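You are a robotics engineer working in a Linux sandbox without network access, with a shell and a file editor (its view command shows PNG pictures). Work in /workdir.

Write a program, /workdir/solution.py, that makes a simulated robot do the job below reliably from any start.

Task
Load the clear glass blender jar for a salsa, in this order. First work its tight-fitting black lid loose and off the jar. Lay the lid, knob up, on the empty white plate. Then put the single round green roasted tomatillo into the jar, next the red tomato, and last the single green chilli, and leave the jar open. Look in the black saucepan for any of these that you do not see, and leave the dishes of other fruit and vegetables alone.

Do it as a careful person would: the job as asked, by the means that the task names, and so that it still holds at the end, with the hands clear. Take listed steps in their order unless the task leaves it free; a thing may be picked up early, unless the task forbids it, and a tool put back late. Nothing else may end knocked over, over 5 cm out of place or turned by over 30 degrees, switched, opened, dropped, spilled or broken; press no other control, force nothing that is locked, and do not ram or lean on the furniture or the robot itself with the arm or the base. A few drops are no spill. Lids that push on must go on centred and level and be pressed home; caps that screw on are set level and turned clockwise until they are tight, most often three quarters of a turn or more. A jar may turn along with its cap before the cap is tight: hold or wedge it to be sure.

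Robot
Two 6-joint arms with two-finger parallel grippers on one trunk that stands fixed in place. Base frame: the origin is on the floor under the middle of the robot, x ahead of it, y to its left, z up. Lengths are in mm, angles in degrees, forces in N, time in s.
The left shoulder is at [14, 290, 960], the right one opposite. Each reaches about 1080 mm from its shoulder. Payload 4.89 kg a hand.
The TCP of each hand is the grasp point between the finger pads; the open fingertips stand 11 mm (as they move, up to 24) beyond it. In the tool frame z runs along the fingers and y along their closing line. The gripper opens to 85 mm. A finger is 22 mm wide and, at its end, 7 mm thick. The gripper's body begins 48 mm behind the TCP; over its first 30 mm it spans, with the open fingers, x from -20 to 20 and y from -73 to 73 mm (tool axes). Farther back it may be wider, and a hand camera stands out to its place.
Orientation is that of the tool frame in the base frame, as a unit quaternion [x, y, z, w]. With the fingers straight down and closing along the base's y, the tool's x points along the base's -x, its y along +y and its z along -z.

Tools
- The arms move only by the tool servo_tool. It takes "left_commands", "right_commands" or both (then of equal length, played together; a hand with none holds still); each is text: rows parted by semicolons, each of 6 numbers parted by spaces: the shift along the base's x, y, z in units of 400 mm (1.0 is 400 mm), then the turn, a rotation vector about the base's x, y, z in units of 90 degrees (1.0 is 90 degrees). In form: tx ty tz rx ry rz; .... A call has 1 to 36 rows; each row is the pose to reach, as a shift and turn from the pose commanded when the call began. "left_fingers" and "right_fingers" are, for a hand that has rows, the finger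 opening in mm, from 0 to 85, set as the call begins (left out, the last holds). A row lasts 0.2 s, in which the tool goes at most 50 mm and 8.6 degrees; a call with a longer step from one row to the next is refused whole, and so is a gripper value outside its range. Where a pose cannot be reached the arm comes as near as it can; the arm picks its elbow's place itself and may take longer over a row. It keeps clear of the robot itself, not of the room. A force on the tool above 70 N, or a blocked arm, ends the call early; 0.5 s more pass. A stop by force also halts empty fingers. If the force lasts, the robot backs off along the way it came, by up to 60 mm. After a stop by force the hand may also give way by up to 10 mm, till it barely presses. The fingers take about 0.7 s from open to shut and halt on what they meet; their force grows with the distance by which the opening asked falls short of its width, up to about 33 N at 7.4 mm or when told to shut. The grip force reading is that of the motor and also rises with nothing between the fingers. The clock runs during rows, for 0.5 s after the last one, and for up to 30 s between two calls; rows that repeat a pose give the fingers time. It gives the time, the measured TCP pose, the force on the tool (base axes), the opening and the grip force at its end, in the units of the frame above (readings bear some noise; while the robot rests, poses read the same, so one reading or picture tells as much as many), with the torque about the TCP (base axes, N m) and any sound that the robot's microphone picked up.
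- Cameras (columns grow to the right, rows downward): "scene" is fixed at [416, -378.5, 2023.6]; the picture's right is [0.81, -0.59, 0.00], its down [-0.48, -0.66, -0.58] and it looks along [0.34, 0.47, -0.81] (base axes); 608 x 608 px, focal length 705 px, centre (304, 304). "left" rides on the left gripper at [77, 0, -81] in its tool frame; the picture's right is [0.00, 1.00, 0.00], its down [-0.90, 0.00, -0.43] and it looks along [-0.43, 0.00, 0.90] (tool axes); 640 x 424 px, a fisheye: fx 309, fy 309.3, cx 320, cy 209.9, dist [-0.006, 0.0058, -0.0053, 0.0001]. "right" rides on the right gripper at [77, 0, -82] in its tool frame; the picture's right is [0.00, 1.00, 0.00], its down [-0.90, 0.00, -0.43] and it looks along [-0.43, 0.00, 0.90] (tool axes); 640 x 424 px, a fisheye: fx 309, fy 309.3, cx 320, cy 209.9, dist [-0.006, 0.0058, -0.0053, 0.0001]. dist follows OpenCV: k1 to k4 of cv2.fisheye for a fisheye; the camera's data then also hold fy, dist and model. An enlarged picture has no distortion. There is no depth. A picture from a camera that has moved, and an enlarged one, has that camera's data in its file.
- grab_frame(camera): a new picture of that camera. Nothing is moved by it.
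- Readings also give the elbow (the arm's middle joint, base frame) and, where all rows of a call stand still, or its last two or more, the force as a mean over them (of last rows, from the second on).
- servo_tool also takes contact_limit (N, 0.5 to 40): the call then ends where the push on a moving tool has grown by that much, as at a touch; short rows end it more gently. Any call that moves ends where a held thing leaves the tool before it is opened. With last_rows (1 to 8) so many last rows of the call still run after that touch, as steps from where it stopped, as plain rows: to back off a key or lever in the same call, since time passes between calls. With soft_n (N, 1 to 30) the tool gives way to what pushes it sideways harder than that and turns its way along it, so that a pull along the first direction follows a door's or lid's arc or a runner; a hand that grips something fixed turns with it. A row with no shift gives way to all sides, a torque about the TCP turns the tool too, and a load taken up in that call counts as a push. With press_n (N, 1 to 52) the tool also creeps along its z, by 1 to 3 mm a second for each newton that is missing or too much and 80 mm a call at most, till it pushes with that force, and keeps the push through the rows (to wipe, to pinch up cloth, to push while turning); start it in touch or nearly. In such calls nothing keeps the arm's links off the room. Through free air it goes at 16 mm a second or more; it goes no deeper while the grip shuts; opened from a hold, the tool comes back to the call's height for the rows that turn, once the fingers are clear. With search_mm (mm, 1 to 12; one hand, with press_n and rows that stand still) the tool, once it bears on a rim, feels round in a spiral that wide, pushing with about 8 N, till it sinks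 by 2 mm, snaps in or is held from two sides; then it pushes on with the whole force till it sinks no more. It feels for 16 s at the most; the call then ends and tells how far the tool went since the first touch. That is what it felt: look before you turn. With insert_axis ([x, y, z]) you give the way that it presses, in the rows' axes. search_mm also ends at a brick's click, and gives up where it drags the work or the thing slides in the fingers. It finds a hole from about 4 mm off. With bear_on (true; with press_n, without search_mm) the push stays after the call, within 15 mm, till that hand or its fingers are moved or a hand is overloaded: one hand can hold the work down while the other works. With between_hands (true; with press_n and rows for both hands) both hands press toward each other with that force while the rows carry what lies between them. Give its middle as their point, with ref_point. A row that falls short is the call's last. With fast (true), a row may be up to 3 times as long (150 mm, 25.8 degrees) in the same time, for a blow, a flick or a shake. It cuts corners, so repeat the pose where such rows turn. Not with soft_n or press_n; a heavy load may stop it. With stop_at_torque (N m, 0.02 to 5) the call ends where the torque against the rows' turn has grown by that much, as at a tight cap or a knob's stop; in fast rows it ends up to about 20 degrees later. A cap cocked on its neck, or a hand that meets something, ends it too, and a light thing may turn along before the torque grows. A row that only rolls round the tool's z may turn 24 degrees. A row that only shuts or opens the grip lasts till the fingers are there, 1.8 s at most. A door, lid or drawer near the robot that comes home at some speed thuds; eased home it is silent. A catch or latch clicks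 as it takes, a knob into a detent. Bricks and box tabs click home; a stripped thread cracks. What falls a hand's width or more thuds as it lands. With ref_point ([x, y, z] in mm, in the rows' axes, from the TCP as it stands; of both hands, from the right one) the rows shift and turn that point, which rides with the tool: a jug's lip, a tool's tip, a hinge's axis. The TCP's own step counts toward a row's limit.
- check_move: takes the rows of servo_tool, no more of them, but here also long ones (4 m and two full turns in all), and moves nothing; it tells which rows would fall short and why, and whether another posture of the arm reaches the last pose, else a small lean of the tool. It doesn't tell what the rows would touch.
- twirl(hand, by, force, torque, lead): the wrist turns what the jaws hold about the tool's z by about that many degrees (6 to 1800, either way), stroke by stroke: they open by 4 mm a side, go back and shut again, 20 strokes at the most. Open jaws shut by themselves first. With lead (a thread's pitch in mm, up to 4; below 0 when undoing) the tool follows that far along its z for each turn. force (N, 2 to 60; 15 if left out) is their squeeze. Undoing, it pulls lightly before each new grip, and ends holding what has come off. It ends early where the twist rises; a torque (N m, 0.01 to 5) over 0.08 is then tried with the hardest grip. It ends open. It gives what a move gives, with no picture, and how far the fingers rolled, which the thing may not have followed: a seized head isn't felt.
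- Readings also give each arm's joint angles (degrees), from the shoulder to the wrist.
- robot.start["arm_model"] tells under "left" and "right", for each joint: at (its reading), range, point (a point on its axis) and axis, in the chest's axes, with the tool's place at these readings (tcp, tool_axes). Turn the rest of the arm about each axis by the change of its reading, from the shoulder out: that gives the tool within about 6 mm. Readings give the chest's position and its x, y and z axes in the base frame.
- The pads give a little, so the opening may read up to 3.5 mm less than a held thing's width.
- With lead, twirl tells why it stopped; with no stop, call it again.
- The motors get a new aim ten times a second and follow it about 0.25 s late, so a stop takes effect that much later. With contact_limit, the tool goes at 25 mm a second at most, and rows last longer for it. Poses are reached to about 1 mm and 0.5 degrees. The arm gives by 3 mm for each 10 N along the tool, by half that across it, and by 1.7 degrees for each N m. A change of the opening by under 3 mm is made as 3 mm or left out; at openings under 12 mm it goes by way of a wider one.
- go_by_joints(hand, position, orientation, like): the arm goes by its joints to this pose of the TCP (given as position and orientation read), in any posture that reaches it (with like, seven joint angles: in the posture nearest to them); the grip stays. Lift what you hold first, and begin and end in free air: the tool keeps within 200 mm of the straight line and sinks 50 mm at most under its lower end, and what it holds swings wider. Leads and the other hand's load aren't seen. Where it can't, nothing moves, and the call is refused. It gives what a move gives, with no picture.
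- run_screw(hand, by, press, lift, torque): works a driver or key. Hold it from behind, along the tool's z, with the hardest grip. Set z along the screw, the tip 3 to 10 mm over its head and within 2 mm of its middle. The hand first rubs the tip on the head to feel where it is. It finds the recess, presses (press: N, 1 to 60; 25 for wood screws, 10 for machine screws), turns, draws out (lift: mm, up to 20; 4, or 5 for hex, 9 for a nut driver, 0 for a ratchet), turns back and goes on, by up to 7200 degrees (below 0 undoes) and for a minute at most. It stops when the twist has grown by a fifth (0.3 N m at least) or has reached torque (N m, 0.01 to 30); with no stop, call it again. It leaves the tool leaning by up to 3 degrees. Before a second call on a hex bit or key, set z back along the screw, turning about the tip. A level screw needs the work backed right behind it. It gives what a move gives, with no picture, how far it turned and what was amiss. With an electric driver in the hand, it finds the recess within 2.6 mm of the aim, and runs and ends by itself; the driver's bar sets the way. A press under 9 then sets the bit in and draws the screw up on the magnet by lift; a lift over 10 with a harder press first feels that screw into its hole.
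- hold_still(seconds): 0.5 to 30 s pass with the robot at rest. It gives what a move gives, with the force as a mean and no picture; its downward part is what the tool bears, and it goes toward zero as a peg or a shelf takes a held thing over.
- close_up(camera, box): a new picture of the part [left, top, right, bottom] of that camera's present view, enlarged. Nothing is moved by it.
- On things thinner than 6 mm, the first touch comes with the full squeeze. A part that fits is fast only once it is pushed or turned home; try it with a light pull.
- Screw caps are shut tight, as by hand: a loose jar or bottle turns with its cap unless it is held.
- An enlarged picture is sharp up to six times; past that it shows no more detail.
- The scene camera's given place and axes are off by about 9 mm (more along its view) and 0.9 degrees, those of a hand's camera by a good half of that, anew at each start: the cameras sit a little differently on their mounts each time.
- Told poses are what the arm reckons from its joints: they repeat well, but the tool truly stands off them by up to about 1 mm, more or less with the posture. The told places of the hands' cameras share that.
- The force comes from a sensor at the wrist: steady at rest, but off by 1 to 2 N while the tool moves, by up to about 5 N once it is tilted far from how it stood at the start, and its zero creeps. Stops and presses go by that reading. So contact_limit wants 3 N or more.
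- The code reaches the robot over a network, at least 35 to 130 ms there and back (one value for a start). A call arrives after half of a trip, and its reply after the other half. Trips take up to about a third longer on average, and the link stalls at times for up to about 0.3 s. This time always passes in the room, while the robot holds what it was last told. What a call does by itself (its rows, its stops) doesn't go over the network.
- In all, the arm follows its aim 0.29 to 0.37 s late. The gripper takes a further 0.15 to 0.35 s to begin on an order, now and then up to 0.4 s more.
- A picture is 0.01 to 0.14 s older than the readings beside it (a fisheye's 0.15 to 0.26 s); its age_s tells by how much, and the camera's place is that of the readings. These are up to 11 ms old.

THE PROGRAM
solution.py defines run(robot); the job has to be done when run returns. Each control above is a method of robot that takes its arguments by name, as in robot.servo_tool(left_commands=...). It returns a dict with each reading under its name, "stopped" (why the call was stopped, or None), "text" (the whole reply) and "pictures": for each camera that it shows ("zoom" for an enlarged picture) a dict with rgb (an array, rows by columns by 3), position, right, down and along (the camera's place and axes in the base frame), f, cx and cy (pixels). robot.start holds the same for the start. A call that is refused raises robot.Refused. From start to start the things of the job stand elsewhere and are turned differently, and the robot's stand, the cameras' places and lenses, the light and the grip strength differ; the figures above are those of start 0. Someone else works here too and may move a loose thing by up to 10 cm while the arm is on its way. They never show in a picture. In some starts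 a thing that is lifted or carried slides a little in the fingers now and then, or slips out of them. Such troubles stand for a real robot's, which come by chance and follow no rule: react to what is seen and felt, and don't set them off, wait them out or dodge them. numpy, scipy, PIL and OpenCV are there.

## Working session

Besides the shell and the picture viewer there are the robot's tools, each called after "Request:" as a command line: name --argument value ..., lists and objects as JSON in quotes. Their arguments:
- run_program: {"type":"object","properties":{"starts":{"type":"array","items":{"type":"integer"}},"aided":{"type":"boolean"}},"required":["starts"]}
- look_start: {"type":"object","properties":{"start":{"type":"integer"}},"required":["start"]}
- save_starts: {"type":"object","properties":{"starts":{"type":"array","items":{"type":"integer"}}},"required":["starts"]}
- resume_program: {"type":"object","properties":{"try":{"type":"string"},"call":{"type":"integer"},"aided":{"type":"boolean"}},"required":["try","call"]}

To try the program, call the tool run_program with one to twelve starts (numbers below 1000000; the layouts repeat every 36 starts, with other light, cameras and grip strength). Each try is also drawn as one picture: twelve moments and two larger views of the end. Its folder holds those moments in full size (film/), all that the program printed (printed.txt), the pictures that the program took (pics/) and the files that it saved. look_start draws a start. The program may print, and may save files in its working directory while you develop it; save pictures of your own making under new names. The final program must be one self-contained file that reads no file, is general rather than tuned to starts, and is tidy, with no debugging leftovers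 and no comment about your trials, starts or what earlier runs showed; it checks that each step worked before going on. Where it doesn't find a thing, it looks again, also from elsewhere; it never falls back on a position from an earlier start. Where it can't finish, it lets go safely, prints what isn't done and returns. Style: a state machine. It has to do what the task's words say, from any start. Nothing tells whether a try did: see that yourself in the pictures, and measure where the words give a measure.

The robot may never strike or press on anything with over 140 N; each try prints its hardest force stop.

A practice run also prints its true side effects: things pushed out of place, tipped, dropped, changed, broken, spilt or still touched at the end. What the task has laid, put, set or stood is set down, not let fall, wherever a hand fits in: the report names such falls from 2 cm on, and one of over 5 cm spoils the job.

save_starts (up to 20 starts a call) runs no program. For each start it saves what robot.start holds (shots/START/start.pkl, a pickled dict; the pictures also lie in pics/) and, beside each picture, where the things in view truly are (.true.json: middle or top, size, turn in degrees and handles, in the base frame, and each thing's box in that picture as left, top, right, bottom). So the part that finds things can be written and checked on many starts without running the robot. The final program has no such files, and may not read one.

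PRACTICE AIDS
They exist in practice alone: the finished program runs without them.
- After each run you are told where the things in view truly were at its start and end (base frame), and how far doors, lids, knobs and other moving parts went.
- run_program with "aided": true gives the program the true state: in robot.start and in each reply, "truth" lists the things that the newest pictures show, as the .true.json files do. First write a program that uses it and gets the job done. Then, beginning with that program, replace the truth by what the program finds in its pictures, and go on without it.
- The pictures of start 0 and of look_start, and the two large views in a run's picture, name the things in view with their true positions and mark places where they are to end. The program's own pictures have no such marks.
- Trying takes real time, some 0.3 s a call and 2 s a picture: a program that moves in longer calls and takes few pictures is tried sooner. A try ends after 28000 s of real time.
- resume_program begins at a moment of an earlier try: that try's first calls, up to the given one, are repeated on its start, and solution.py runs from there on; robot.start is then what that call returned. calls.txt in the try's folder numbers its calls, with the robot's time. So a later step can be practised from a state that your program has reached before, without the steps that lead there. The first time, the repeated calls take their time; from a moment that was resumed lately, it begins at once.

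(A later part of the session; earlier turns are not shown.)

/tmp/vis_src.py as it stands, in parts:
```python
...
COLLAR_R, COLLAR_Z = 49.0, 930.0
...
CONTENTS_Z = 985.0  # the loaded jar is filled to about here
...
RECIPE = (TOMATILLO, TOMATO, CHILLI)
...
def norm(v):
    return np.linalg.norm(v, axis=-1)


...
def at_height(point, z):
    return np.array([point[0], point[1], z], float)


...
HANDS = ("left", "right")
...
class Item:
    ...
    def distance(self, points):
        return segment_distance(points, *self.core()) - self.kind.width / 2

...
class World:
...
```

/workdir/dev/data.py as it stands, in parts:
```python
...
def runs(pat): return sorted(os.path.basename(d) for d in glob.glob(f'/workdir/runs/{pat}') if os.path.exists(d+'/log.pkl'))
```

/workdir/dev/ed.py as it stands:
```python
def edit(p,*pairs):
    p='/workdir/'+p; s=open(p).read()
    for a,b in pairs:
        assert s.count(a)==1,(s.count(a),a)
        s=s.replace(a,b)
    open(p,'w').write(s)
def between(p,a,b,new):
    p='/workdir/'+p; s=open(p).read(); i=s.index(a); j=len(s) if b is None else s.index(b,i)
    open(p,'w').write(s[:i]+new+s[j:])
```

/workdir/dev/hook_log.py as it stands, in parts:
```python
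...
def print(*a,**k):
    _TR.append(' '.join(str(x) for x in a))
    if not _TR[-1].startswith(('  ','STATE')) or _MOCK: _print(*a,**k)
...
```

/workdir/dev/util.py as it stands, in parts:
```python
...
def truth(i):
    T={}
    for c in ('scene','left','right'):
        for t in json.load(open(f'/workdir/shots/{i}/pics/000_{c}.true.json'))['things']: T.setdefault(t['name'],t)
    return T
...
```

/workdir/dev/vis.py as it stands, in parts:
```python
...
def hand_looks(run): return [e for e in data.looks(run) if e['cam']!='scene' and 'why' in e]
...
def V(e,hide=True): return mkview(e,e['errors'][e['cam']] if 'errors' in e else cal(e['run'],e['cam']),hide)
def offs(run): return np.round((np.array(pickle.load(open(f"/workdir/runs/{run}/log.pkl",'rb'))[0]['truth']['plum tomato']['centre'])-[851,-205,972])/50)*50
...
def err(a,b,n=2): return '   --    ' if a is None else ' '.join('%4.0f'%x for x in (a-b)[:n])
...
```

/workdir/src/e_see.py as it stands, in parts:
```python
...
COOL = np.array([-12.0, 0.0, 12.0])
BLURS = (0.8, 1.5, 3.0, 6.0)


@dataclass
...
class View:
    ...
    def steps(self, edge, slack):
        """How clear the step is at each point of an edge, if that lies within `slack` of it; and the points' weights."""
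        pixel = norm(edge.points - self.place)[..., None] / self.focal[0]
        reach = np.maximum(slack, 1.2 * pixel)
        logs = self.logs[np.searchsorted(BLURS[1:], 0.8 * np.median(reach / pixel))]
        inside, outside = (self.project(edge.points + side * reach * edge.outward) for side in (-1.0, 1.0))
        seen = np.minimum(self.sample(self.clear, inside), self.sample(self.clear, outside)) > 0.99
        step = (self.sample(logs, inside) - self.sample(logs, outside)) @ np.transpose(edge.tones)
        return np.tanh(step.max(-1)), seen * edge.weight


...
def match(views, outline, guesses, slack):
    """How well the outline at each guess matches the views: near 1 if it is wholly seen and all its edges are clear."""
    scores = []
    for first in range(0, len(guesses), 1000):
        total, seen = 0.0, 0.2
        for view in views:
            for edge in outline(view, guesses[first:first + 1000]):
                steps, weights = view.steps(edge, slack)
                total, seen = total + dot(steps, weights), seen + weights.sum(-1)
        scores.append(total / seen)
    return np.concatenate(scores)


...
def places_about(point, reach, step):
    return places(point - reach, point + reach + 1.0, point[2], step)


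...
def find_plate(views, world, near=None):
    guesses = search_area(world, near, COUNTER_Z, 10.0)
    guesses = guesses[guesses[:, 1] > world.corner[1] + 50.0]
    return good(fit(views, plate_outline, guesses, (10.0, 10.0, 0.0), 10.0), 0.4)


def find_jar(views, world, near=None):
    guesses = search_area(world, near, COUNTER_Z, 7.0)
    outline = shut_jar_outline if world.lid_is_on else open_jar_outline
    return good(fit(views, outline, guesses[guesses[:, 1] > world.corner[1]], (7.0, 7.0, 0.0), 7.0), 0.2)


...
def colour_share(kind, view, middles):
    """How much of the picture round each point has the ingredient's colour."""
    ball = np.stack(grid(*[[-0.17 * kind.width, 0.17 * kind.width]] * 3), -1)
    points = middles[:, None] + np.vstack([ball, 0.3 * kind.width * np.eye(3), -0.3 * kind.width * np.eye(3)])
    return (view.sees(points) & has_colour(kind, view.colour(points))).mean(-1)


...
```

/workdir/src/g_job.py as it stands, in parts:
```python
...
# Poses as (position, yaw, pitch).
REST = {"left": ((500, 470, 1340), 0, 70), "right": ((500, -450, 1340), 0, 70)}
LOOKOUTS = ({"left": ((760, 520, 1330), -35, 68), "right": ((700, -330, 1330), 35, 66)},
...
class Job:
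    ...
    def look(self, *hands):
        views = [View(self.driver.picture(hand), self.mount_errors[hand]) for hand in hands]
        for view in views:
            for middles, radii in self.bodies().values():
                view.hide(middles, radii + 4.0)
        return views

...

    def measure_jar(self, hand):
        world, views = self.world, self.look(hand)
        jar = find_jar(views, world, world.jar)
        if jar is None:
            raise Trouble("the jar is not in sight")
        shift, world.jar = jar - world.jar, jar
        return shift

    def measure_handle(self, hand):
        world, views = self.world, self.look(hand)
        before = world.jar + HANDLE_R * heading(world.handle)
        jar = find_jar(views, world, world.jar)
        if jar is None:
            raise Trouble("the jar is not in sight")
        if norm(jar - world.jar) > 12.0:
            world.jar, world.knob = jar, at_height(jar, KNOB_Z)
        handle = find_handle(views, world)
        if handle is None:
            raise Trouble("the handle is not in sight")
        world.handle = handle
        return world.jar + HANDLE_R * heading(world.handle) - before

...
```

```bash
cd /workdir && cat dev/hook_log.py dev/see.py dev/vis.py dev/mock.py dev/hook_truth.py dev/mockall.sh; ls runs | tail -20; ls runs/018* | head -30
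```

```text
# ======================= DEV: logging =======================
import pickle as _pk, time as _tm, traceback as _tb
_N={TOMATILLO:'roasted tomatillo',TOMATO:'plum tomato',CHILLI:'jalapeno chilli'}
_print=print; _TR=[]
def print(*a,**k):
    _TR.append(' '.join(str(x) for x in a))
    if not _TR[-1].startswith(('  ','STATE')) or _MOCK: _print(*a,**k)
_MOCK=False
class _Rob:
    def __init__(s,r):
        s.r=r; s.start=r.start; s.Refused=r.Refused; s.n=0; s.truth={}; s.log=[]; s.clock=0; s.job=None; s.note(r.start,'start',{})
    def note(s,r,name,kw):
        s.clock=r.get('clock',s.clock); ch=[]
        for t in r.get('truth') or []:
            o=s.truth.get(t['name'])
            if o and 'yaw' in t and 'tilt' in t and t['name']!='lid' and 'centre' in t:
                d=np.linalg.norm(np.subtract(o['centre'],t['centre']))
                if d>2.5 or abs(wrap(o['yaw']-t['yaw']))>3 or abs(o['tilt']-t['tilt'])>1.5: ch.append('%s %s y%d t%d'%(t['name'].split()[-1],[int(v) for v in t['centre']],t['yaw'],t['tilt']))
            s.truth[t['name']]=t
        e={'n':s.n,'name':name,'kw':{k:v for k,v in kw.items() if 'commands' not in k},'truth':dict(s.truth),'r':{k:v for k,v in r.items() if k not in('pictures','text','truth')}}
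        s.log.append(e)
        if name=='servo_tool':
            h='left' if 'left_commands' in kw else 'right'
            print('  #%d %.1f %s rows%d'%(s.n,s.clock,h[0],kw[h+'_commands'].count(';')+1),e['kw'] or '',r[h+'_position'],'F',r[h+'_wrist_force'],'op',r[h+'_opening'],r[h+'_grip_force'],(r['stopped'] or '')[8:75],r.get('heard') or '',*(['|']+ch if ch else []))
        else: print('  #%d %s'%(s.n,name),*kw.values(),*(['|']+ch if ch else []))
    def __getattr__(s,name):
        f=getattr(s.r,name)
        def g(**kw):
            s.n+=1; r=f(**kw); s.note(r,name,kw); return r
        return g
_R=None
def _wrapstate(name):
    f=getattr(Job,name)
    def g(self,*a,**k):
        print('STATE',name,'t=%.0f'%_R.clock); _R.state=name; return f(self,*a,**k)
    setattr(Job,name,g)
for _n in ('calibrate','peek','survey','slide_jar','turn_jar','pull_lid','take_lid','lay_lid','pick','deliver','set_down','turn_back','check','recover','give_up'): _wrapstate(_n)
_look0=Job.look
def _look(self,*cams):
    import copy,sys
    out=[]
    for c in cams:
        out+=_look0(self,c)
        _R.log[-1].update(why=sys._getframe(1).f_code.co_name,state=_R.state,errors=dict(self.mount_errors),readings={k:v for k,v in self.driver.readings.items() if k not in('pictures','text','truth','arm_model')},
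            load={h:self.load(h) for h in HANDS},held=None if self.held is None else (self.held.hand,self.held.kind and self.held.kind.name,self.held.middle),loaded=[k.name for k in self.loaded],
            world={k:copy.deepcopy(getattr(self.world,k)) for k in ('jar','handle','knob','plate','pan','corner','clutter')},items={k.name:(i.middle,i.yaw) for k,i in self.world.items.items()})
    return out
Job.look=_look
_good=good; _SC=[]
def good(found,least):
    _SC.append(found[1]); return _good(found,least)
def _truth_of(name,a):
    T=_R.truth
    try:
        if name=='find_knob': return np.array(T['blender lid']['handles'][0])
        if name=='find_plate': return np.array(T['enamel plate']['centre'])
        if name=='find_jar': return np.array(T['blender jar']['handles'][0])-106.7*heading(T['blender jar']['yaw'])
        if name=='find_pan': return np.array(T['saucepan']['centre'])-85.2*heading(T['saucepan']['yaw'])
        if name=='find_handle': return T['blender jar']['yaw']
        if name=='find_item': return np.array(T[_N[a[0]]]['centre'])
    except KeyError: pass
def _wrapfind(name):
    f=globals()[name]
    def g(*a):
        _SC.clear(); r=f(*a); t=_truth_of(name,a); x=r.middle if isinstance(r,Item) else r; e=''
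        if x is not None and t is not None:
            e=wrap(x-t) if name=='find_handle' else norm((x-t)[:2]); e='err %.0f%s'%(e,' BIG' if abs(e)>13 else '')
        print('  SEE',name,a[0].name if isinstance(a[0],Kind) else '',x if x is None or name=='is_in_jar' else np.round(x,1),'yaw %.0f'%r.yaw if isinstance(r,Item) else '',*np.round(_SC,2),e); return r
    globals()[name]=g
for _n in ('find_mount_error','find_corner','find_pan','find_plate','find_jar','find_knob','find_handle','find_item','is_in_jar'): _wrapfind(_n)
def run(robot):
    global _R
    _R=_Rob(robot); t=_tm.process_time()
    try:
        _R.job=Job(_R); _R.job.run()
    except Exception: _TR.append(_tb.format_exc()); _print(_tb.format_exc().splitlines()[-1][:150])
    finally:
        _pk.dump(_R.log,open('log.pkl','wb'))
        print('END clock %.0f calls %d cpu %.0f troubles %d'%(_R.clock,_R.n,_tm.process_time()-t,sum(_R.job.troubles.values())))
        open('trace.txt','w').write('\n'.join(_TR)+'\n')
"""summary of the SEE lines of runs"""
import sys,glob,re
for d in sorted(sum((glob.glob('/workdir/runs/'+a) for a in sys.argv[1:]),[])):
    out=[]
    for l in open(d+'/trace.txt'):
        if l.startswith('STATE'): out.append('\n  '+l.split()[1].upper() if 0 else '|'+l.split()[1].upper())
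        elif l.startswith('  SEE'):
            w=l.split(); n=w[1].replace('find_','').replace('mount_error','m')
            if n=='item': n=w[2][:7]
            sc=re.findall(r' (-?\d\.\d+)(?= err| *$)',l.rstrip()); e=re.search(r'err (-?\d+)( BIG)?',l)
            out.append(n+':'+('NONE' if 'None' in l else w[2] if n=='is_in_jar' else e.group(1)+('!' if e.group(2) else '') if e else '')+('(%s)'%sc[-1].lstrip('0') if sc else ''))
        elif not l.startswith('  '): out.append('<'+l.strip()[:90]+'>')
    print(d.split('/')[-1],' '.join(out))
import sys,glob,pickle; sys.path.insert(0,'/workdir/dev')
import data
exec(compile(''.join(open(f).read() for f in sorted(glob.glob('/workdir/src/[a-e]_*.py'))),'/tmp/vis_src.py','exec'))
open('/tmp/vis_src.py','w').write(''.join(open(f).read() for f in sorted(glob.glob('/workdir/src/[a-e]_*.py'))))
def pose_of(e):
    r=e['readings'];h=e['cam']
    return np.array(r[h+'_position'],float),Rotation.from_quat(r[h+'_orientation']).as_matrix(),r[h+'_opening']
def hand_looks(run): return [e for e in data.looks(run) if e['cam']!='scene' and 'why' in e]
def gam(im,g=0.55): return (255*(im/255.)**g).astype(np.uint8)
def canvas(v,sc=1): return cv2.resize(gam(v.rgb)[...,::-1].copy(),None,fx=sc,fy=sc,interpolation=cv2.INTER_CUBIC)
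def dots(im,v,P,sc=1,col=(0,255,0),r=0):
    for u in (v.project(np.asarray(P,float).reshape(-1,3))+0.5)*sc-0.5:
        if np.isfinite(u).all() and abs(u).max()<1e4: cv2.circle(im,(int(round(u[0])),int(round(u[1]))),r,col,-1)
def sheet(ims,cols,out='/workdir/view/a.png',sc=1):
    H=max(i.shape[0] for i in ims);W=max(i.shape[1] for i in ims);rows=(len(ims)+cols-1)//cols
    C=np.zeros((rows*H,cols*W,3),np.uint8)
    for k,im in enumerate(ims): C[k//cols*H:k//cols*H+im.shape[0],k%cols*W:k%cols*W+im.shape[1]]=im
    cv2.imwrite(out,C if sc==1 else cv2.resize(C,None,fx=sc,fy=sc,interpolation=cv2.INTER_AREA))
def label(im,t): cv2.putText(im,str(t),(4,14),0,0.45,(0,255,255),1); return im
def T(e,n,k='centre'):
    t=e['truth'].get(n); return None if t is None else np.array(t[k],float)
def true_knob(e): return T(e,'blender lid','handles')[0]
def true_jar(e):
    t=e['truth']['blender jar']; return at_height(np.array(t['handles'][0])-106.7*heading(t['yaw']),900.),t['yaw']
def bodies_of(e):
    r=e['readings']; return [body_spheres(h,np.array(r[h+'_joint angles'])[[0,1,3,4,5,6]],r[h+'_opening'],e['load'][h]) for h in HANDS]
def mkview(e,err=np.zeros(3),hide=True):
    v=View(data.loadpic(e['file']),err)
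    if hide:
        for m,r in bodies_of(e): v.hide(m,r+4)
    return v
def draw(im,v,edges,sc=1,slack=0):
    for E in edges:
        st,w=v.steps(E,slack)
        for p,s,ww,w0 in zip(E.points[0],st[0],w[0],np.broadcast_to(E.weight,st.shape)[0]):
            if w0>0: dots(im,v,p,sc,(255,0,0) if ww==0 else (0,255,0) if s>0.4 else (0,255,255) if s>0 else (0,0,255),1 if sc>1 else 0)
import os
_CAL=pickle.load(open('/tmp/cal.pkl','rb')) if os.path.exists('/tmp/cal.pkl') else {}
def cal(run,h):
    if (run,h) not in _CAL:
        vs=[View(data.loadpic(f'/workdir/runs/{run}/pics/000_{h}.png'),np.zeros(3))]+[mkview(e,hide=False) for e in hand_looks(run) if e['cam']==h][:1]
        _CAL[run,h]=find_mount_error(vs)[0]; pickle.dump(_CAL,open('/tmp/cal.pkl','wb'))
    return _CAL[run,h]
def V(e,hide=True): return mkview(e,e['errors'][e['cam']] if 'errors' in e else cal(e['run'],e['cam']),hide)
def offs(run): return np.round((np.array(pickle.load(open(f"/workdir/runs/{run}/log.pkl",'rb'))[0]['truth']['plum tomato']['centre'])-[851,-205,972])/50)*50
def ortho(v,x0,x1,y0,y1,z,sc,off=np.zeros(3),step=50):
    X,Y=np.meshgrid(np.arange(x1,x0,-1/sc),np.arange(y1,y0,-1/sc),indexing='ij')
    im=gam(v.sample(v.rgb,v.project(np.stack([X,Y,X*0+z],-1)+off)).clip(0,255))[...,::-1].copy()
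    for x in range(x0,x1,step):
        r=min(int((x1-x)*sc),im.shape[0]-1); im[r,::4]=(0,255,255); cv2.putText(im,str(x),(1,r-2),0,0.35,(0,255,255))
    for y in range(y0,y1,step):
        c=min(int((y1-y)*sc),im.shape[1]-1); im[::4,c]=(0,255,255); cv2.putText(im,str(y),(c+1,10),0,0.35,(0,255,255))
    return im
_good=good; SC=[]
def good(found,least):
    SC.append(found[1]); return _good(found,least)
def err(a,b,n=2): return '   --    ' if a is None else ' '.join('%4.0f'%x for x in (a-b)[:n])
NAMES={TOMATILLO:'roasted tomatillo',TOMATO:'plum tomato',CHILLI:'jalapeno chilli'}
import sys,copy,io,contextlib,os,time; sys.path.insert(0,'/workdir/dev')
import util, numpy as np, glob
src=''.join(open(f).read() for f in sorted(glob.glob('/workdir/src/[a-g]_*.py')))+open('/workdir/dev/hook_log.py').read()+open('/workdir/dev/hook_truth.py').read()
src+='''
_MOCK=True
'''
os.makedirs('/tmp/mock',exist_ok=True); open('/tmp/mock/sol.py','w').write(src)
class Mock:
    class Refused(Exception): pass
    def __init__(s,i,M):
        s.M=M; s.start=util.start(i); s.T=copy.deepcopy(util.truth(i)); s.start['truth']=copy.deepcopy(list(s.T.values()))
        s.r={k:v for k,v in s.start.items() if k not in('pictures','truth')}; s.att={}; s.lidon=True; s.clock=0
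    def pose(s,h): return np.array(s.r[h+'_position']),s.M['Rotation'].from_quat(s.r[h+'_orientation']).as_matrix()
    def reply(s):
        s.r['clock']=s.clock; return {**copy.deepcopy(s.r),'truth':copy.deepcopy(list(s.T.values()))}
    def grab_frame(s,camera): return {'pictures':{camera:None},'truth':copy.deepcopy(list(s.T.values()))}
    def hold_still(s,seconds): return s.reply()
    def servo_tool(s,**kw):
        M=s.M; Rot=M['Rotation']; h='left' if 'left_commands' in kw else 'right'
        rows=np.array([[float(v) for v in r.split()] for r in kw[h+'_commands'].split(';')]); assert len(rows)<=36
        p,R=s.pose(h); P=np.vstack([p,p+rows[:,:3]*400]); Q=np.concatenate([[R],Rot.from_rotvec(rows[:,3:]*90,degrees=True).as_matrix()@R])
        assert np.linalg.norm(np.diff(P,axis=0),axis=1).max()<=50, np.linalg.norm(np.diff(P,axis=0),axis=1)
        assert M['turn_between'](Q[1:],Q[:-1]).max()<=8.6, M['turn_between'](Q[1:],Q[:-1])
        q=M['joints_for'](h,P,Q); assert np.isfinite(q).all() and (np.abs(q[:,5])<175).all(), q
        s.clock+=0.2*len(rows)+0.8+(np.linalg.norm(P[-1]-p)/25 if 'contact_limit' in kw else 0)
        f=kw.get(h+'_fingers')
        if f is not None:
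            w=None; name=None
            J=s.T['blender jar']; ax=np.array(J['handles'][0])-106.7*M['heading'](J['yaw'])
            for n,wd,c in (('blender lid',39.5,s.T['blender lid']['handles'][0]),('blender jar',16,J['handles'][0]),('roasted tomatillo',36,None),('plum tomato',46.5,None),('jalapeno chilli',26,None)):
                c=s.T[n]['centre'] if c is None else c
                if np.linalg.norm(p-c)<25: w,name=wd,n
            if w is None and abs(np.linalg.norm((p-ax)[:2])-70)<7 and 1110<p[2]<1146: w,name=6,'blender jar'
            if w is not None and f<w: s.r[h+'_opening']=w; s.r[h+'_grip_force']=min(25,3*(w-f)); s.att[h]=name
            else:
                s.r[h+'_opening']=f; s.r[h+'_grip_force']=0; n=s.att.pop(h,None)
                if n and 'blender' not in n and s.T[n]['centre'][2]>1050: s.T[n]['centre'][2]=940
        P1,Q1=P[-1].copy(),Q[-1]
        if 'contact_limit' in kw and h in s.att and P1[2]<990: P1[2]+=6
        D=Q1@R.T; names=[s.att[h]] if h in s.att else []
        if names==['blender lid'] and s.lidon:
            if len(s.att)==2 and P1[2]>p[2]+10: s.lidon=False
            else: names.append('blender jar')
        for n in names:
            t=s.T[n]; t['centre']=list(P1+D@(np.array(t['centre'])-p)); t['yaw']=M['bearing'](D@M['heading'](t['yaw']))
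            if 'handles' in t: t['handles']=[list(P1+D@(np.array(t['handles'][0])-p))]
        s.r[h+'_position']=[round(float(v),1) for v in P1]; s.r[h+'_orientation']=list(Rot.from_matrix(Q1).as_quat())
        q=M['joints_for'](h,P1,Q1); s.r[h+'_joint angles']=[q[0],q[1],0,*q[2:]]
        return s.reply()
os.chdir('/tmp/mock')
for i in ([int(a) for a in sys.argv[1:]] or range(36)):
    M={'__name__':'__main__'}; exec(compile(src,'/tmp/mock/sol.py','exec'),M); m=Mock(i,M); b=io.StringIO()
    with contextlib.redirect_stdout(b): M['run'](m)
    o=b.getvalue(); open(f'/tmp/mock/{i}.txt','w').write(o)
    L=o.splitlines()
    print(i,' '.join(l.split()[1] for l in L if l.startswith('STATE'))[:260]); print('    ',*[l for l in L if not l.startswith(('STATE','  #'))][-6:],sep=' / ',flush=True)


# ======================= DEV: truth instead of vision (mock only) =======================
def _c(n): return np.array(_R.truth[n]['centre'],float) if n in _R.truth else None
def _jar():
    t=_R.truth['blender jar']; h=np.array(t['handles'][0],float); return at_height(h-106.7*heading(t['yaw']),COUNTER_Z),t['yaw']
_OFF=[]
def _off():
    if not _OFF: _OFF.append(np.round((_c('plum tomato')-[851,-205,972])/50)*50)
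    return _OFF[0]
class View:
    def __init__(s,*a): pass
    def hide(s,*a): pass
def find_mount_error(views): return np.zeros(3)
def find_corner(views): return np.array([648,-35,900.])+_off()
def find_pan(views,world,near=None): return np.array([850.5,-241,947.])+_off()
def find_plate(views,world,near=None): return at_height(_c('enamel plate'),COUNTER_Z)
def find_knob(views,world,near=None): return np.array(_R.truth['blender lid']['handles'][0],float)
def find_jar(views,world,near=None): return _jar()[0]
def find_handle(views,world,near=None): return _jar()[1]
def find_item(kind,views,world,near=None):
    return Item(kind,_c(_N[kind]),_R.truth[_N[kind]]['yaw']) if _N[kind] in _R.truth and not is_in_jar(kind,0,0) else None
def is_in_jar(kind,views,world): return norm((_c(_N[kind])-_jar()[0])[:2])<60
def find_clutter(views,world):
    p=_R.start['pictures']['scene']; im=p['rgb'].astype(float)+4
    r,g,b=im[...,0],im[...,1],im[...,2]
    m=((r>1.9*g)&(g>1.25*b)&(r>70)).astype(int)
    X,Y=np.meshgrid(np.arange(1060,1150,4.)+_off()[0],np.arange(-100,600,4.)); sc=0
    for z in np.linspace(920,1170,12):
        for dx,dy in ((0,0),(20,0),(-20,0),(0,20),(0,-20)):
            d=np.stack([X+dx,Y+dy,X*0+z],-1)-p['position']; zz=d@p['along']
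            uv=np.stack([p['cx']+p['f']*(d@p['right'])/zz,p['cy']+p['f']*(d@p['down'])/zz],-1).round().astype(int)
            ok=(uv>=0).all(-1)&(uv<608).all(-1); uv=uv.clip(0,607)
            sc=sc+m[uv[...,1],uv[...,0]]*ok
    w=sc>=sc.max()-1; ob=np.array([X[w].mean(),Y[w].mean()])
    if sc.max()<5: ob=np.array([1100,400])+_off()[:2]
    return [(ob,45,1200),(ob+[65,-150],42,1200),(ob+[110,-200],40,1200),(ob+[60,130],35,1200),(ob+[20,230],50,1200)]
#!/bin/bash
cd /workdir; A=(${@:-$(seq 0 35)}); a=(); b=(); for i in "${!A[@]}"; do if ((i%2)); then a+=(${A[$i]}); else b+=(${A[$i]}); fi; done
(timeout 560 python dev/mock.py ${b[@]} > /tmp/o0 2>&1 & ([ ${#a[@]} -gt 0 ] && timeout 560 python dev/mock.py ${a[@]} || true) > /tmp/o1 2>&1; wait)
cat /tmp/o0 /tmp/o1 | sed 's/calibrate survey //; s/pick deliver peek/PDP/g; s/The jar is loaded and open. . END//; s/ check survey//; s/pull_lid lay_lid/LID/' | paste - - | sort -n | cut -c1-330
017_start108
017_start109
017_start110
017_start111
017_start115
017_start118
017_start119
017_start123
017_start126
017_start127
017_start135
017_start137
018_start36
018_start37
018_start38
018_start39
018_start40
018_start42
018_start46
018_start47
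runs/018_start36:
calls.txt
film
film.png
log.pkl
pics
printed.txt
solution.py
trace.txt

runs/018_start37:
calls.txt
film
film.png
log.pkl
pics
printed.txt
solution.py
trace.txt

runs/018_start38:
calls.txt
film
film.png
log.pkl
pics
printed.txt
solution.py
trace.txt
```

```bash
cd /workdir && cat dev/util.py dev/data.py dev/dbg.py; cat > /tmp/t.py <<'E'
import sys; sys.path.insert(0,'/workdir/dev')
import util, numpy as np
for i in range(36):
    T=util.truth(i); j=T['blender jar']; y=np.radians(j['yaw']); ax=np.array(j['handles'][0])[:2]-106.7*np.array([np.cos(y),np.sin(y)])
    c=T.get('jalapeno chilli'); 
    print(i,ax.round(),round(j['yaw']),np.round(T['enamel plate']['centre'][:2]),c and np.round(c['centre'][:2]),np.round(T['plum tomato']['centre'][:2]))
E
python /tmp/t.py; python dev/see.py '018*'
```

```text
import pickle,numpy as np,json,cv2
def start(i): return pickle.load(open(f'/workdir/shots/{i}/start.pkl','rb'))
def truth(i):
    T={}
    for c in ('scene','left','right'):
        for t in json.load(open(f'/workdir/shots/{i}/pics/000_{c}.true.json'))['things']: T.setdefault(t['name'],t)
    return T
def off(i):
    t=np.array(truth(i)['plum tomato']['centre'])-[851,-205,972]
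    return np.round(t/50)*50
def ray(p,u,v):
    d=np.array(p['along'])+np.array(p['right'])*(u-p['cx'])/p['f']+np.array(p['down'])*(v-p['cy'])/p['f']
    return d/np.linalg.norm(d)
def tri(obs):
    A=np.zeros((3,3));b=np.zeros(3);L=[]
    for i,u,v in obs:
        p=start(i)['pictures']['scene'];o=p['position']-off(i);d=ray(p,u,v)
        M=np.eye(3)-np.outer(d,d);A+=M;b+=M@o;L.append((M,o))
    x=np.linalg.solve(A,b)
    return x.round(),[round(np.linalg.norm(M@(x-o))) for M,o in L]
"""dataset of looks from logged runs"""
import pickle,glob,json,cv2,numpy as np,os
def loadpic(f):
    p=json.load(open(f[:-4]+'.json'));p={k:(np.array(v) if isinstance(v,list) else v) for k,v in p.items()}
    p['rgb']=cv2.imread(f)[:,:,::-1].copy();return p
def looks(run):
    L=pickle.load(open(f'/workdir/runs/{run}/log.pkl','rb'))
    F=sorted(f for f in glob.glob(f'/workdir/runs/{run}/pics/*.png') if not os.path.basename(f).startswith('000'))
    G=[e for e in L if e['name'] in('grab_frame','close_up')]
    assert len(F)==len(G),(run,len(F),len(G))
    for e,f in zip(G,F): e['file']=f; e['run']=run; e['cam']=e['kw']['camera']
    return G
def runs(pat): return sorted(os.path.basename(d) for d in glob.glob(f'/workdir/runs/{pat}') if os.path.exists(d+'/log.pkl'))
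"""exec me: dbg(start, state, nth) runs the mock up to the nth entry of that state and returns (M, job)"""
import sys; _a=sys.argv; sys.argv=['x']
_s=open('/workdir/dev/mock.py').read(); exec(_s[:_s.index('for i in ([int')]); sys.argv=_a
class Stop(BaseException): pass
def dbg(i,state,nth=1,edit=None):
    M={'__name__':'__main__'}; exec(compile(src,'/tmp/mock/sol.py','exec'),M); m=Mock(i,M); f=getattr(M['Job'],state); c=[0]
    if edit: edit(m)
    def g(self):
        c[0]+=1
        if c[0]==nth: raise Stop
        return f(self)
    setattr(M['Job'],state,g)
    try:
        with contextlib.redirect_stdout(io.StringIO()): M['run'](m)
    except Stop: pass
    setattr(M['Job'],state,f); globals().update({k:v for k,v in M.items() if not k.startswith('__')})
    return M['_R'].job
np.set_printoptions(precision=1,suppress=True,linewidth=200)
0 [1022.   99.] -13 [849. 638.] [936. 270.] [ 901. -205.]
1 [708. 139.] -87 [845. 348.] [870.  38.] [ 851. -205.]
2 [727. 128.] -38 [809. 379.] [969. 308.] [ 851. -255.]
3 [915. 202.] -93 [868. 440.] [1088.  172.] [ 901. -205.]
4 [854. 298.] -13 [765. 709.] [994. 487.] [ 851. -205.]
5 [821.  91.] -159 [795. 455.] [853. 258.] [ 851. -205.]
6 [979. 182.] -12 [823. 550.] [959. 320.] [ 901. -205.]
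7 [704.  45.] -137 [791. 421.] [950. 220.] [ 801. -255.]
8 [833. 147.] -92 [861. 685.] [899. 408.] [ 851. -205.]
9 [878. 130.] -158 [877. 702.] [917. 322.] [ 851. -205.]
10 [777. 121.] 176 [865. 536.] [1015.   31.] [ 851. -205.]
11 [848. 183.] -126 [786. 616.] [1041.  200.] [ 851. -205.]
12 [908.  89.] -81 [926. 581.] [950. 321.] [ 901. -255.]
13 [863.  86.] 40 [746. 662.] [919. 596.] [ 851. -205.]
14 [744. 113.] -3 [786. 548.] [936. 184.] [ 851. -205.]
15 [776.  18.] 96 [879. 575.] [841. 337.] [ 851. -255.]
16 [903.  14.] 25 [873. 516.] [949. 227.] [ 851. -255.]
17 [755. 172.] 50 [764. 623.] [1061.  191.] [ 851. -205.]
18 [804.  38.] -178 [699. 382.] [989. 169.] [ 801. -255.]
19 [725.   3.] 72 [776. 580.] [894.  94.] [ 801. -255.]
20 [828.  62.] -29 [784. 423.] [1013.  237.] [ 851. -255.]
21 [774. 124.] -20 [823. 396.] [1035.  528.] [ 901. -205.]
22 [760. 211.] -172 [769. 502.] [1002.  163.] [ 851. -205.]
23 [826.  39.] -10 [797. 486.] [770. 268.] [ 851. -255.]
24 [879.  37.] 47 [782. 593.] [740. 261.] [ 851. -205.]
25 [713.  31.] -70 [718. 511.] [880. 286.] [ 801. -255.]
26 [947. 125.] 55 [865. 643.] [1034.  487.] [ 901. -205.]
27 [797.  97.] 103 [768. 465.] [964.   8.] [ 850. -405.]
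28 [866. -53.] 54 [697. 401.] [961. 202.] [ 800. -355.]
29 [797. -57.] 133 [802. 386.] [995.  -4.] [ 851. -305.]
30 [783. 118.] -28 [884. 362.] [980.  80.] [ 901. -205.]
31 [906.  71.] 161 [819. 494.] [913. 260.] [ 851. -205.]
32 [762. 133.] 25 [850. 639.] [944. 340.] [ 851. -255.]
33 [874.  58.] 142 [856. 715.] [1000.  293.] [ 901. -205.]
34 [885.  71.] 7 [809. 434.] [1082.  232.] [ 901. -205.]
35 [983. 104.] -106 [878. 554.] [957. 303.] [ 901. -205.]
018_start36 |CALIBRATE m:(.65) m:(.71) |SURVEY corner:(.61) pan:1(.69) plate:2(.83) knob:1(.69) handle:-0(.56) chilli:3(.75) tomato:1(.65) tomatil:3(.57) |TURN_JAR knob:2(.61) knob:5(.57) |TURN_JAR knob:2(.63) knob:2(.58) |PULL_LID jar:3(.69) handle:2(.73) knob:3(.56) |LAY_LID plate:3(.74) knob:2(.54) |TURN_BACK jar:13!(.37) jar:4(.38) jar:14!(.38) jar:5(.39) jar:14!(.38) <Could not turn the jar back: its place is not steady.> |RECOVER |SURVEY pan:1(.72) plate:1(.75) knob:3(.73) jar:2(.6) handle:-0(.73) chilli:7(.71) tomato:2(.63) tomatil:2(.56) |TURN_BACK jar:2(.38) jar:5(.54) |TURN_BACK jar:4(.5) jar:4(.47) jar:2(.61) |PICK pan:3(.66) tomatil:1(.57) |DELIVER jar:2(.62) |PEEK jar:1(.51) <Traceback (most recent call last):> <numpy._core._exceptions._UFuncOutputCastingError: Cannot cast ufunc 'multiply' output from> <> <During handling of the above exception, another exception occurred:> <> <Traceback (most recent call last):> <numpy._core._exceptions._UFuncOutputCastingError: Cannot cast ufunc 'multiply' output from> <> <END clock 222 calls 118 cpu 18 troubles 1>
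018_start37 |CALIBRATE m:(.74) m:(.74) |SURVEY corner:(.56) pan:5(.73) plate:4(.61) knob:3(.62) handle:1(.41) chilli:7(.7) tomato:6(.64) tomatil:5(.59) |PULL_LID jar:4(.58) handle:-0(.53) knob:1(.73) |LAY_LID plate:9(.42) knob:2(.6) |PICK pan:2(.6) tomatil:2(.49) |DELIVER jar:2(.45) |PEEK jar:2(.45) <Traceback (most recent call last):> <numpy._core._exceptions._UFuncOutputCastingError: Cannot cast ufunc 'multiply' output from> <> <During handling of the above exception, another exception occurred:> <> <Traceback (most recent call last):> <numpy._core._exceptions._UFuncOutputCastingError: Cannot cast ufunc 'multiply' output from> <> <END clock 112 calls 60 cpu 19 troubles 0>
018_start38 |CALIBRATE m:(.69) m:(.77) |SURVEY corner:(.64) pan:6(.68) plate:6(.56) knob:4(.56) handle:4(.55) chilli:18!(.68) tomato:4(.61) tomatil:8(.53) |TURN_JAR knob:2(.79) knob:3(.73) |PULL_LID jar:13(.42) handle:1(.53) knob:1(.76) |LAY_LID plate:9(.52) plate:10(.5) knob:2(.63) |TURN_BACK jar:1(.5) jar:3(.44) |PICK pan:2(.68) tomatil:3(.59) |DELIVER jar:2(.55) |PEEK jar:2(.52) <Traceback (most recent call last):> <numpy._core._exceptions._UFuncOutputCastingError: Cannot cast ufunc 'multiply' output from> <> <During handling of the above exception, another exception occurred:> <> <Traceback (most recent call last):> <numpy._core._exceptions._UFuncOutputCastingError: Cannot cast ufunc 'multiply' output from> <> <END clock 161 calls 81 cpu 24 troubles 0>
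018_start39 |CALIBRATE m:(.79) m:(.73) |SURVEY corner:(.6) pan:5(.75) plate:1(.57) knob:2(.71) handle:0(.52) chilli:8(.83) tomato:10(.65) tomatil:7(.64) |SLIDE_JAR knob:0(.78) knob:0(.76) |PICK chilli:7(.77) chilli:8(.75) |SET_DOWN |SLIDE_JAR knob:1(.82) knob:0(.81) |PULL_LID jar:7(.49) handle:1(.46) knob:1(.77) |LAY_LID plate:6(.62) plate:7(.64) knob:4(.65) |PICK pan:2(.7) tomatil:2(.65) |DELIVER jar:3(.54) |PEEK jar:1(.49) <Traceback (most recent call last):> <numpy._core._exceptions._UFuncOutputCastingError: Cannot cast ufunc 'multiply' output from> <> <During handling of the above exception, another exception occurred:> <> <Traceback (most recent call last):> <numpy._core._exceptions._UFuncOutputCastingError: Cannot cast ufunc 'multiply' output from> <> <END clock 204 calls 99 cpu 17 troubles 0>
018_start40 |CALIBRATE m:(.65) m:(.76) |SURVEY corner:(.57) pan:2(.7) plate:10(.79) knob:2(.82) handle:0(.47) chilli:13(.78) tomato:2(.64) tomatil:2(.56) |TURN_JAR knob:1(.78) knob:2(.71) |PULL_LID jar:3(.57) handle:-0(.6) knob:3(.78) |LAY_LID plate:5(.69) plate:3(.73) knob:1(.63) |TURN_BACK jar:3(.45) jar:4(.51) |PICK pan:3(.68) tomatil:1(.61) |DELIVER jar:7(.35) jar:1(.39) |PEEK jar:1(.47) <Traceback (most recent call last):> <numpy._core._exceptions._UFuncOutputCastingError: Cannot cast ufunc 'multiply' output from> <> <During handling of the above exception, another exception occurred:> <> <Traceback (most recent call last):> <numpy._core._exceptions._UFuncOutputCastingError: Cannot cast ufunc 'multiply' output from> <> <END clock 169 calls 85 cpu 19 troubles 0>
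018_start42 |CALIBRATE m:(.69) m:(.71) |SURVEY corner:(.74) pan:2(.72) plate:6(.82) knob:6(.7) handle:-0(.55) chilli:2(.78) tomato:3(.65) tomatil:0(.66) |TURN_JAR knob:1(.64) knob:4(.51) |PULL_LID jar:2(.59) handle:-1(.61) knob:1(.73) |LAY_LID plate:5(.7) knob:1(.63) |TURN_BACK jar:27!(.3) jar:6(.35) jar:22!(.33) jar:6(.37) jar:23!(.33) <Could not turn the jar back: its place is not steady.> |RECOVER |SURVEY pan:2(.72) plate:4(.67) knob:5(.72) jar:6(.61) handle:-1(.59) chilli:2(.75) tomato:4(.64) tomatil:1(.57) |TURN_BACK jar:24!(.34) jar:18!(.31) jar:2(.62) |PICK pan:1(.69) tomatil:0(.58) |DELIVER jar:1(.68) |PEEK jar:0(.43) <Traceback (most recent call last):> <numpy._core._exceptions._UFuncOutputCastingError: Cannot cast ufunc 'multiply' output from> <> <During handling of the above exception, another exception occurred:> <> <Traceback (most recent call last):> <numpy._core._exceptions._UFuncOutputCastingError: Cannot cast ufunc 'multiply' output from> <> <END clock 188 calls 99 cpu 20 troubles 1>
018_start46 |CALIBRATE m:(.71) m:(.72) |SURVEY corner:(.58) pan:3(.72) plate:1(.52) knob:3(.66) handle:-2(.67) chilli:4(.77) tomato:3(.57) tomatil:3(.56) |SLIDE_JAR |PULL_LID jar:17!(.38) handle:-1(.61) jar:11(.36) handle:-1(.68) knob:1(.72) knob:1(.7) |LAY_LID plate:3(.66) knob:2(.72) |PICK pan:3(.65) tomatil:4(.51) pan:3(.66) tomatil:3(.5) |DELIVER jar:3(.45) |PEEK jar:2(.43) <Traceback (most recent call last):> <numpy._core._exceptions._UFuncOutputCastingError: Cannot cast ufunc 'multiply' output from> <> <During handling of the above exception, another exception occurred:> <> <Traceback (most recent call last):> <numpy._core._exceptions._UFuncOutputCastingError: Cannot cast ufunc 'multiply' output from> <> <END clock 116 calls 61 cpu 20 troubles 0>
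018_start47 |CALIBRATE m:(.73) m:(.78) |SURVEY corner:(.51) pan:2(.72) plate:6(.79) knob:5(.72) handle:0(.66) chilli:13!(.81) tomato:3(.63) tomatil:4(.61) |SLIDE_JAR knob:1(.75) knob:2(.73) |PICK chilli:13!(.73) chilli:14!(.74) |SET_DOWN |SLIDE_JAR knob:2(.75) knob:1(.77) |PULL_LID jar:29!(.45) handle:-1(.59) jar:23!(.45) handle:-2(.58) knob:1(.76) knob:1(.75) |LAY_LID plate:8(.62) knob:4(.69) |PICK pan:4(.66) tomatil:1(.51) pan:1(.65) tomatil:2(.49) |DELIVER jar:2(.47) |PEEK jar:2(.53) <Traceback (most recent call last):> <numpy._core._exceptions._UFuncOutputCastingError: Cannot cast ufunc 'multiply' output from> <> <During handling of the above exception, another exception occurred:> <> <Traceback (most recent call last):> <numpy._core._exceptions._UFuncOutputCastingError: Cannot cast ufunc 'multiply' output from> <> <END clock 212 calls 104 cpu 26 troubles 0>
```

```bash
cd /workdir && cat dev/v9.py dev/v10.py dev/v8.py
```

```text
exec(open('/workdir/dev/vis.py').read())
ims=[]
for run in data.runs('017*'):
    G=hand_looks(run); o=offs(run); 
    w=World(jar=true_jar(G[3])[0],handle=true_jar(G[3])[1],knob=true_knob(G[3]),corner=o+[648,-35,900],pan=o+[850.5,-241,947],plate=T(G[3],'enamel plate'))
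    vs=[V(e) for e in G]; w.clutter=find_clutter(vs,w)
    im=ortho(vs[0],850,1350,-50,750,900,0.55,o,100)
    for m,r,t in w.clutter: cv2.circle(im,(int((750-m[1]+o[1])*.55),int((1350-m[0]+o[0])*.55)),int(r*.55),(0,255,0),1)
    ob=[t for n,t in G[3]['truth'].items() if 'bottle' in n]
    out=[]
    for k in RECIPE:
        it=find_item(k,vs,w); out.append(err(it and it.middle,T(G[3],NAMES[k]))+' (%.2f)'%SC[-1])
        for v in vs:
            it=find_item(k,[v],w); out[-1]+=' -' if it is None else ' +' if norm((it.middle-T(G[3],NAMES[k]))[:2])<20 else ' X%.2f'%SC[-1]
    print(run,len(w.clutter),[(np.round(min(w.clutter,key=lambda c:norm((c[0]-t['centre'])[:2]))[0]-t['centre'])[:2],round(min(w.clutter,key=lambda c:norm((c[0]-t['centre'])[:2]))[1])) for t in ob],*out,sep=' | ')
    ims.append(label(im,run))
sheet(ims,3)
exec(open('/workdir/dev/vis.py').read())
import time
rng=np.random.default_rng(0)
for run in data.runs(sys.argv[1])[int(sys.argv[2])::2]:
    o=offs(run); out=[]
    for e in hand_looks(run):
        why=e['why']; 
        j,hy=true_jar(e); w=World(jar=j,handle=hy,knob=true_knob(e),corner=o+[648,-35,900],pan=o+[850.5,-241,947],plate=at_height(T(e,'enamel plate'),900))
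        d=np.r_[rng.uniform(-60,60,2),0]; n=os.path.basename(e['file'])[:5]; t=time.time()
        if why in('measure_jar','measure_handle','check') or why=='measure_knob' and w.lid_is_on: 
            v=[V(e)]; s=why[-6:]+' '+err(find_jar(v,w,j+d),j)+' (%.2f)'%SC[-1]
        else: continue
        out.append(n+' '+' '.join(s.split()))
    print(run,' | '.join(out),flush=True)
exec(open('/workdir/dev/vis.py').read())
import time
print('run corner | pan | plate | knob | jar | handle | tomatillo | tomato | chilli')
for run in data.runs('017*')[int(sys.argv[1])::2]:
    G=hand_looks(run); vs=[V(e) for e in G[:int(sys.argv[2])]]; e=G[3]; o=offs(run); t=time.time(); w=World(); out=[]
    def rep(x,tr,n=2): out.append(err(x,tr,n)+' (%.2f)'%SC[-1]); return x
    w.corner=rep(find_corner(vs),o+[648,-35,900])
    w.pan=rep(find_pan(vs,w),o+[850.5,-241,947]); w.plate=rep(find_plate(vs,w),T(e,'enamel plate'))
    w.knob=rep(find_knob(vs,w),true_knob(e)); rep(find_jar(vs,w),true_jar(e)[0]); w.jar=at_height(w.knob,900)
    h=find_handle(vs,w); out.append('%s (%.2f)'%('--' if h is None else '%4.0f'%wrap(h-true_jar(e)[1]),SC[-1]))
    for k in RECIPE:
        it=find_item(k,vs,w); rep(None if it is None else np.r_[it.middle[:2],0],np.r_[T(e,NAMES[k])[:2],0])
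    print(run[-3:],'|'.join(out),'%.0fs'%(time.time()-t),flush=True)
```

```bash
cd /workdir && cat > /tmp/p.py <<'E'
exec(open('dev/ed.py').read())
edit('src/e_see.py',
('''        pixel = norm(edge.points - self.place)[..., None] / self.focal[0]
        reach = np.maximum(slack, 1.2 * pixel)
''','''        distance = norm(edge.points - self.place)
        pixel = distance[..., None] / self.focal[0]
        reach = np.maximum(slack, 1.2 * pixel)
'''),
('''        return np.tanh(step.max(-1)), seen * edge.weight
''','''        return np.tanh(step.max(-1)), seen * edge.weight * np.minimum(NEAR / distance, 1.0)
'''),
('''BLURS = (0.8, 1.5, 3.0, 6.0)
''','''BLURS = (0.8, 1.5, 3.0, 6.0)
NEAR = 300.0  # what is seen from farther off than this counts for less
'''),
('total, seen = 0.0, 0.2','total, seen = 0.0, 0.12'),
('''"""How clear the step is at each point of an edge, if that lies within `slack` of it; and the points' weights."""''',
 '''"""How clear a step there is within `slack` of each point of an edge, and the points' weights."""'''))
edit('src/g_job.py',
('REST = {"left": ((500, 470, 1340), 0, 70), "right": ((500, -450, 1340), 0, 70)}','REST = {"left": ((500, 470, 1340), -35, 58), "right": ((500, -450, 1340), 45, 58)}'),
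('''    def measure_jar(self, hand):
        world, views = self.world, self.look(hand)
        jar = find_jar(views, world, world.jar)
''','''    def measure_jar(self, _):
        world = self.world
        jar = find_jar(self.look(*HANDS), world, world.jar)
'''),
('''    def measure_handle(self, hand):
        world, views = self.world, self.look(hand)
''','''    def measure_handle(self, _):
        world, views = self.world, self.look(*HANDS)
'''))
E
python /tmp/p.py
cat > dev/v12.py <<'E'
exec(open('/workdir/dev/vis.py').read())
for run in data.runs(sys.argv[1]):
    G=hand_looks(run); o=offs(run); out=[]
    for i,e in enumerate(G):
        w=World(**e['world'])
        if e['why']=='measure' and e['cam']=='left':
            vs=[V(e),V(G[i+1])]; out.append('plate'+err(find_plate(vs,w,w.plate),T(e,'enamel plate'))+' (%.2f)'%SC[-1])
            for v in vs: out.append('  '+err(find_plate([v],w,w.plate),T(e,'enamel plate'))+' (%.2f)'%SC[-1])
        if e['state']=='peek':
            v=V(e); w.jar=find_jar([v],w,w.jar)
            spots = np.vstack([places_about(at_height(w.jar, z), 42.0, 4.0) for z in (COLLAR_Z + 20.0, CONTENTS_Z - 15.0)])
            spots = spots[norm(spots[:, :2] - w.jar[:2]) < 42.0]
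            out.append('injar '+' '.join('%.2f'%colour_share(k,v,spots).max() for k in RECIPE))
    print(run,*out,sep=' | ')
E
python dev/v12.py '018*'; (python dev/v8.py 0 4 & python dev/v8.py 1 4; wait)
```

```text
018_start36 | plate   1    2 (0.73) |      1    3 (0.67) |      3   -0 (0.53) | injar 1.00 0.00 0.00
018_start37 | plate   2   -3 (0.48) |      1   -3 (0.63) |      5  -10 (0.48) | injar 1.00 0.00 0.00
018_start38 | plate   1   -1 (0.48) |      2   -1 (0.53) |      8    6 (0.58) | plate   1   -4 (0.47) |      --     (0.33) |      7    7 (0.56) | injar 1.00 0.00 0.00
018_start39 | plate   3    2 (0.57) |      6    1 (0.42) |      7    7 (0.62) | plate   3    4 (0.60) |      1    1 (0.55) |      8    8 (0.62) | injar 0.86 0.00 0.00
018_start40 | plate  -1    5 (0.63) |     -1    5 (0.48) |      0   -3 (0.56) | plate  -1    3 (0.68) |     -1    3 (0.55) |      4   -3 (0.56) | injar 0.93 0.00 0.00
018_start42 | plate  -3   -4 (0.67) |     -3   -1 (0.53) |     -1   -6 (0.58) | injar 1.00 0.00 0.00
018_start46 | plate   2   -1 (0.60) |      1    1 (0.46) |      2   -5 (0.57) | injar 0.79 0.00 0.00
018_start47 | plate   2   -2 (0.57) |      1    2 (0.57) |     10   -6 (0.58) | injar 0.93 0.00 0.00
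run corner | pan | plate | knob | jar | handle | tomatillo | tomato | chilli
108   -8    3 (0.73)|  -4    2 (0.76)|   1    1 (0.72)|  -5   -1 (0.71)|  -5   -0 (0.67)|  -3 (0.50)|  -3    4 (0.56)|  -5    2 (0.65)|  -8    5 (0.69) 10s
run corner | pan | plate | knob | jar | handle | tomatillo | tomato | chilli
109   -3   -2 (0.54)|  -1    1 (0.78)|  -2    2 (0.69)|  -1    2 (0.71)|  -1    3 (0.61)|   1 (0.45)|  -1    2 (0.62)|  -3    1 (0.68)|   4   -4 (0.72) 10s
110   -3   -4 (0.72)|  -2   -2 (0.80)|   3   -4 (0.65)|   1   -3 (0.71)|   1   -3 (0.65)|  -1 (0.59)|  -2   -3 (0.58)|  -2   -2 (0.65)|   2   -6 (0.70) 10s
111   -0   -1 (0.60)|   5    1 (0.67)|  -2   -3 (0.55)|  -2   -4 (0.62)|  -0   -5 (0.54)|  -0 (0.47)|   9   -2 (0.56)|   6    4 (0.60)|   7    8 (0.70) 11s
115    6    2 (0.62)|   6    1 (0.72)|   5    2 (0.58)|   3    1 (0.75)|   3    1 (0.59)|   1 (0.72)|  11   -1 (0.58)|   5    0 (0.64)|  -1    4 (0.69) 11s
118   -4    1 (0.67)|  -2    1 (0.78)|  -1    0 (0.68)|  -1   -0 (0.77)|  -1   -1 (0.66)|  -0 (0.70)|  -2    1 (0.55)|  -4   -0 (0.66)|  -3    8 (0.70) 11s
119   -1    1 (0.52)|   2    1 (0.68)|  -1   -1 (0.79)|  -3   -2 (0.62)|  -2   -2 (0.54)|   1 (0.65)|   6   -2 (0.59)|   3    3 (0.62)|  14    6 (0.69) 11s
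123   -7    3 (0.65)|  -7    1 (0.73)|  -2   -1 (0.72)|  -3   -1 (0.68)|  -2   -1 (0.57)|   0 (0.52)|  -8    2 (0.56)|  -8   -2 (0.68)|  -1    6 (0.78) 10s
126    4   -5 (0.55)|   1   -2 (0.72)|   2    2 (0.72)|   3   -2 (0.57)|   3   -2 (0.54)|  -0 (0.65)|   2   -3 (0.61)|   1   -3 (0.65)|   5   10 (0.72) 10s
127    1  -10 (0.49)|   1   -7 (0.68)|  -4    2 (0.52)|  -0   -6 (0.58)|   0   -5 (0.47)|   0 (0.34)|   1  -10 (0.61)|   2   -6 (0.63)|   4    5 (0.74) 10s
135   -4    0 (0.68)|   1    1 (0.76)|   3   -0 (0.71)|  -2   -2 (0.73)|  -2   -1 (0.65)|  -1 (0.52)|   2    1 (0.60)|   1   -3 (0.61)|   1   -5 (0.74) 10s
137   -2   -0 (0.70)|   2    1 (0.70)|  -1   -2 (0.74)|  -1   -1 (0.69)|  -1   -1 (0.59)|   1 (0.70)|   5   -1 (0.57)|   0   -1 (0.63)|   6   -4 (0.69) 10s
```

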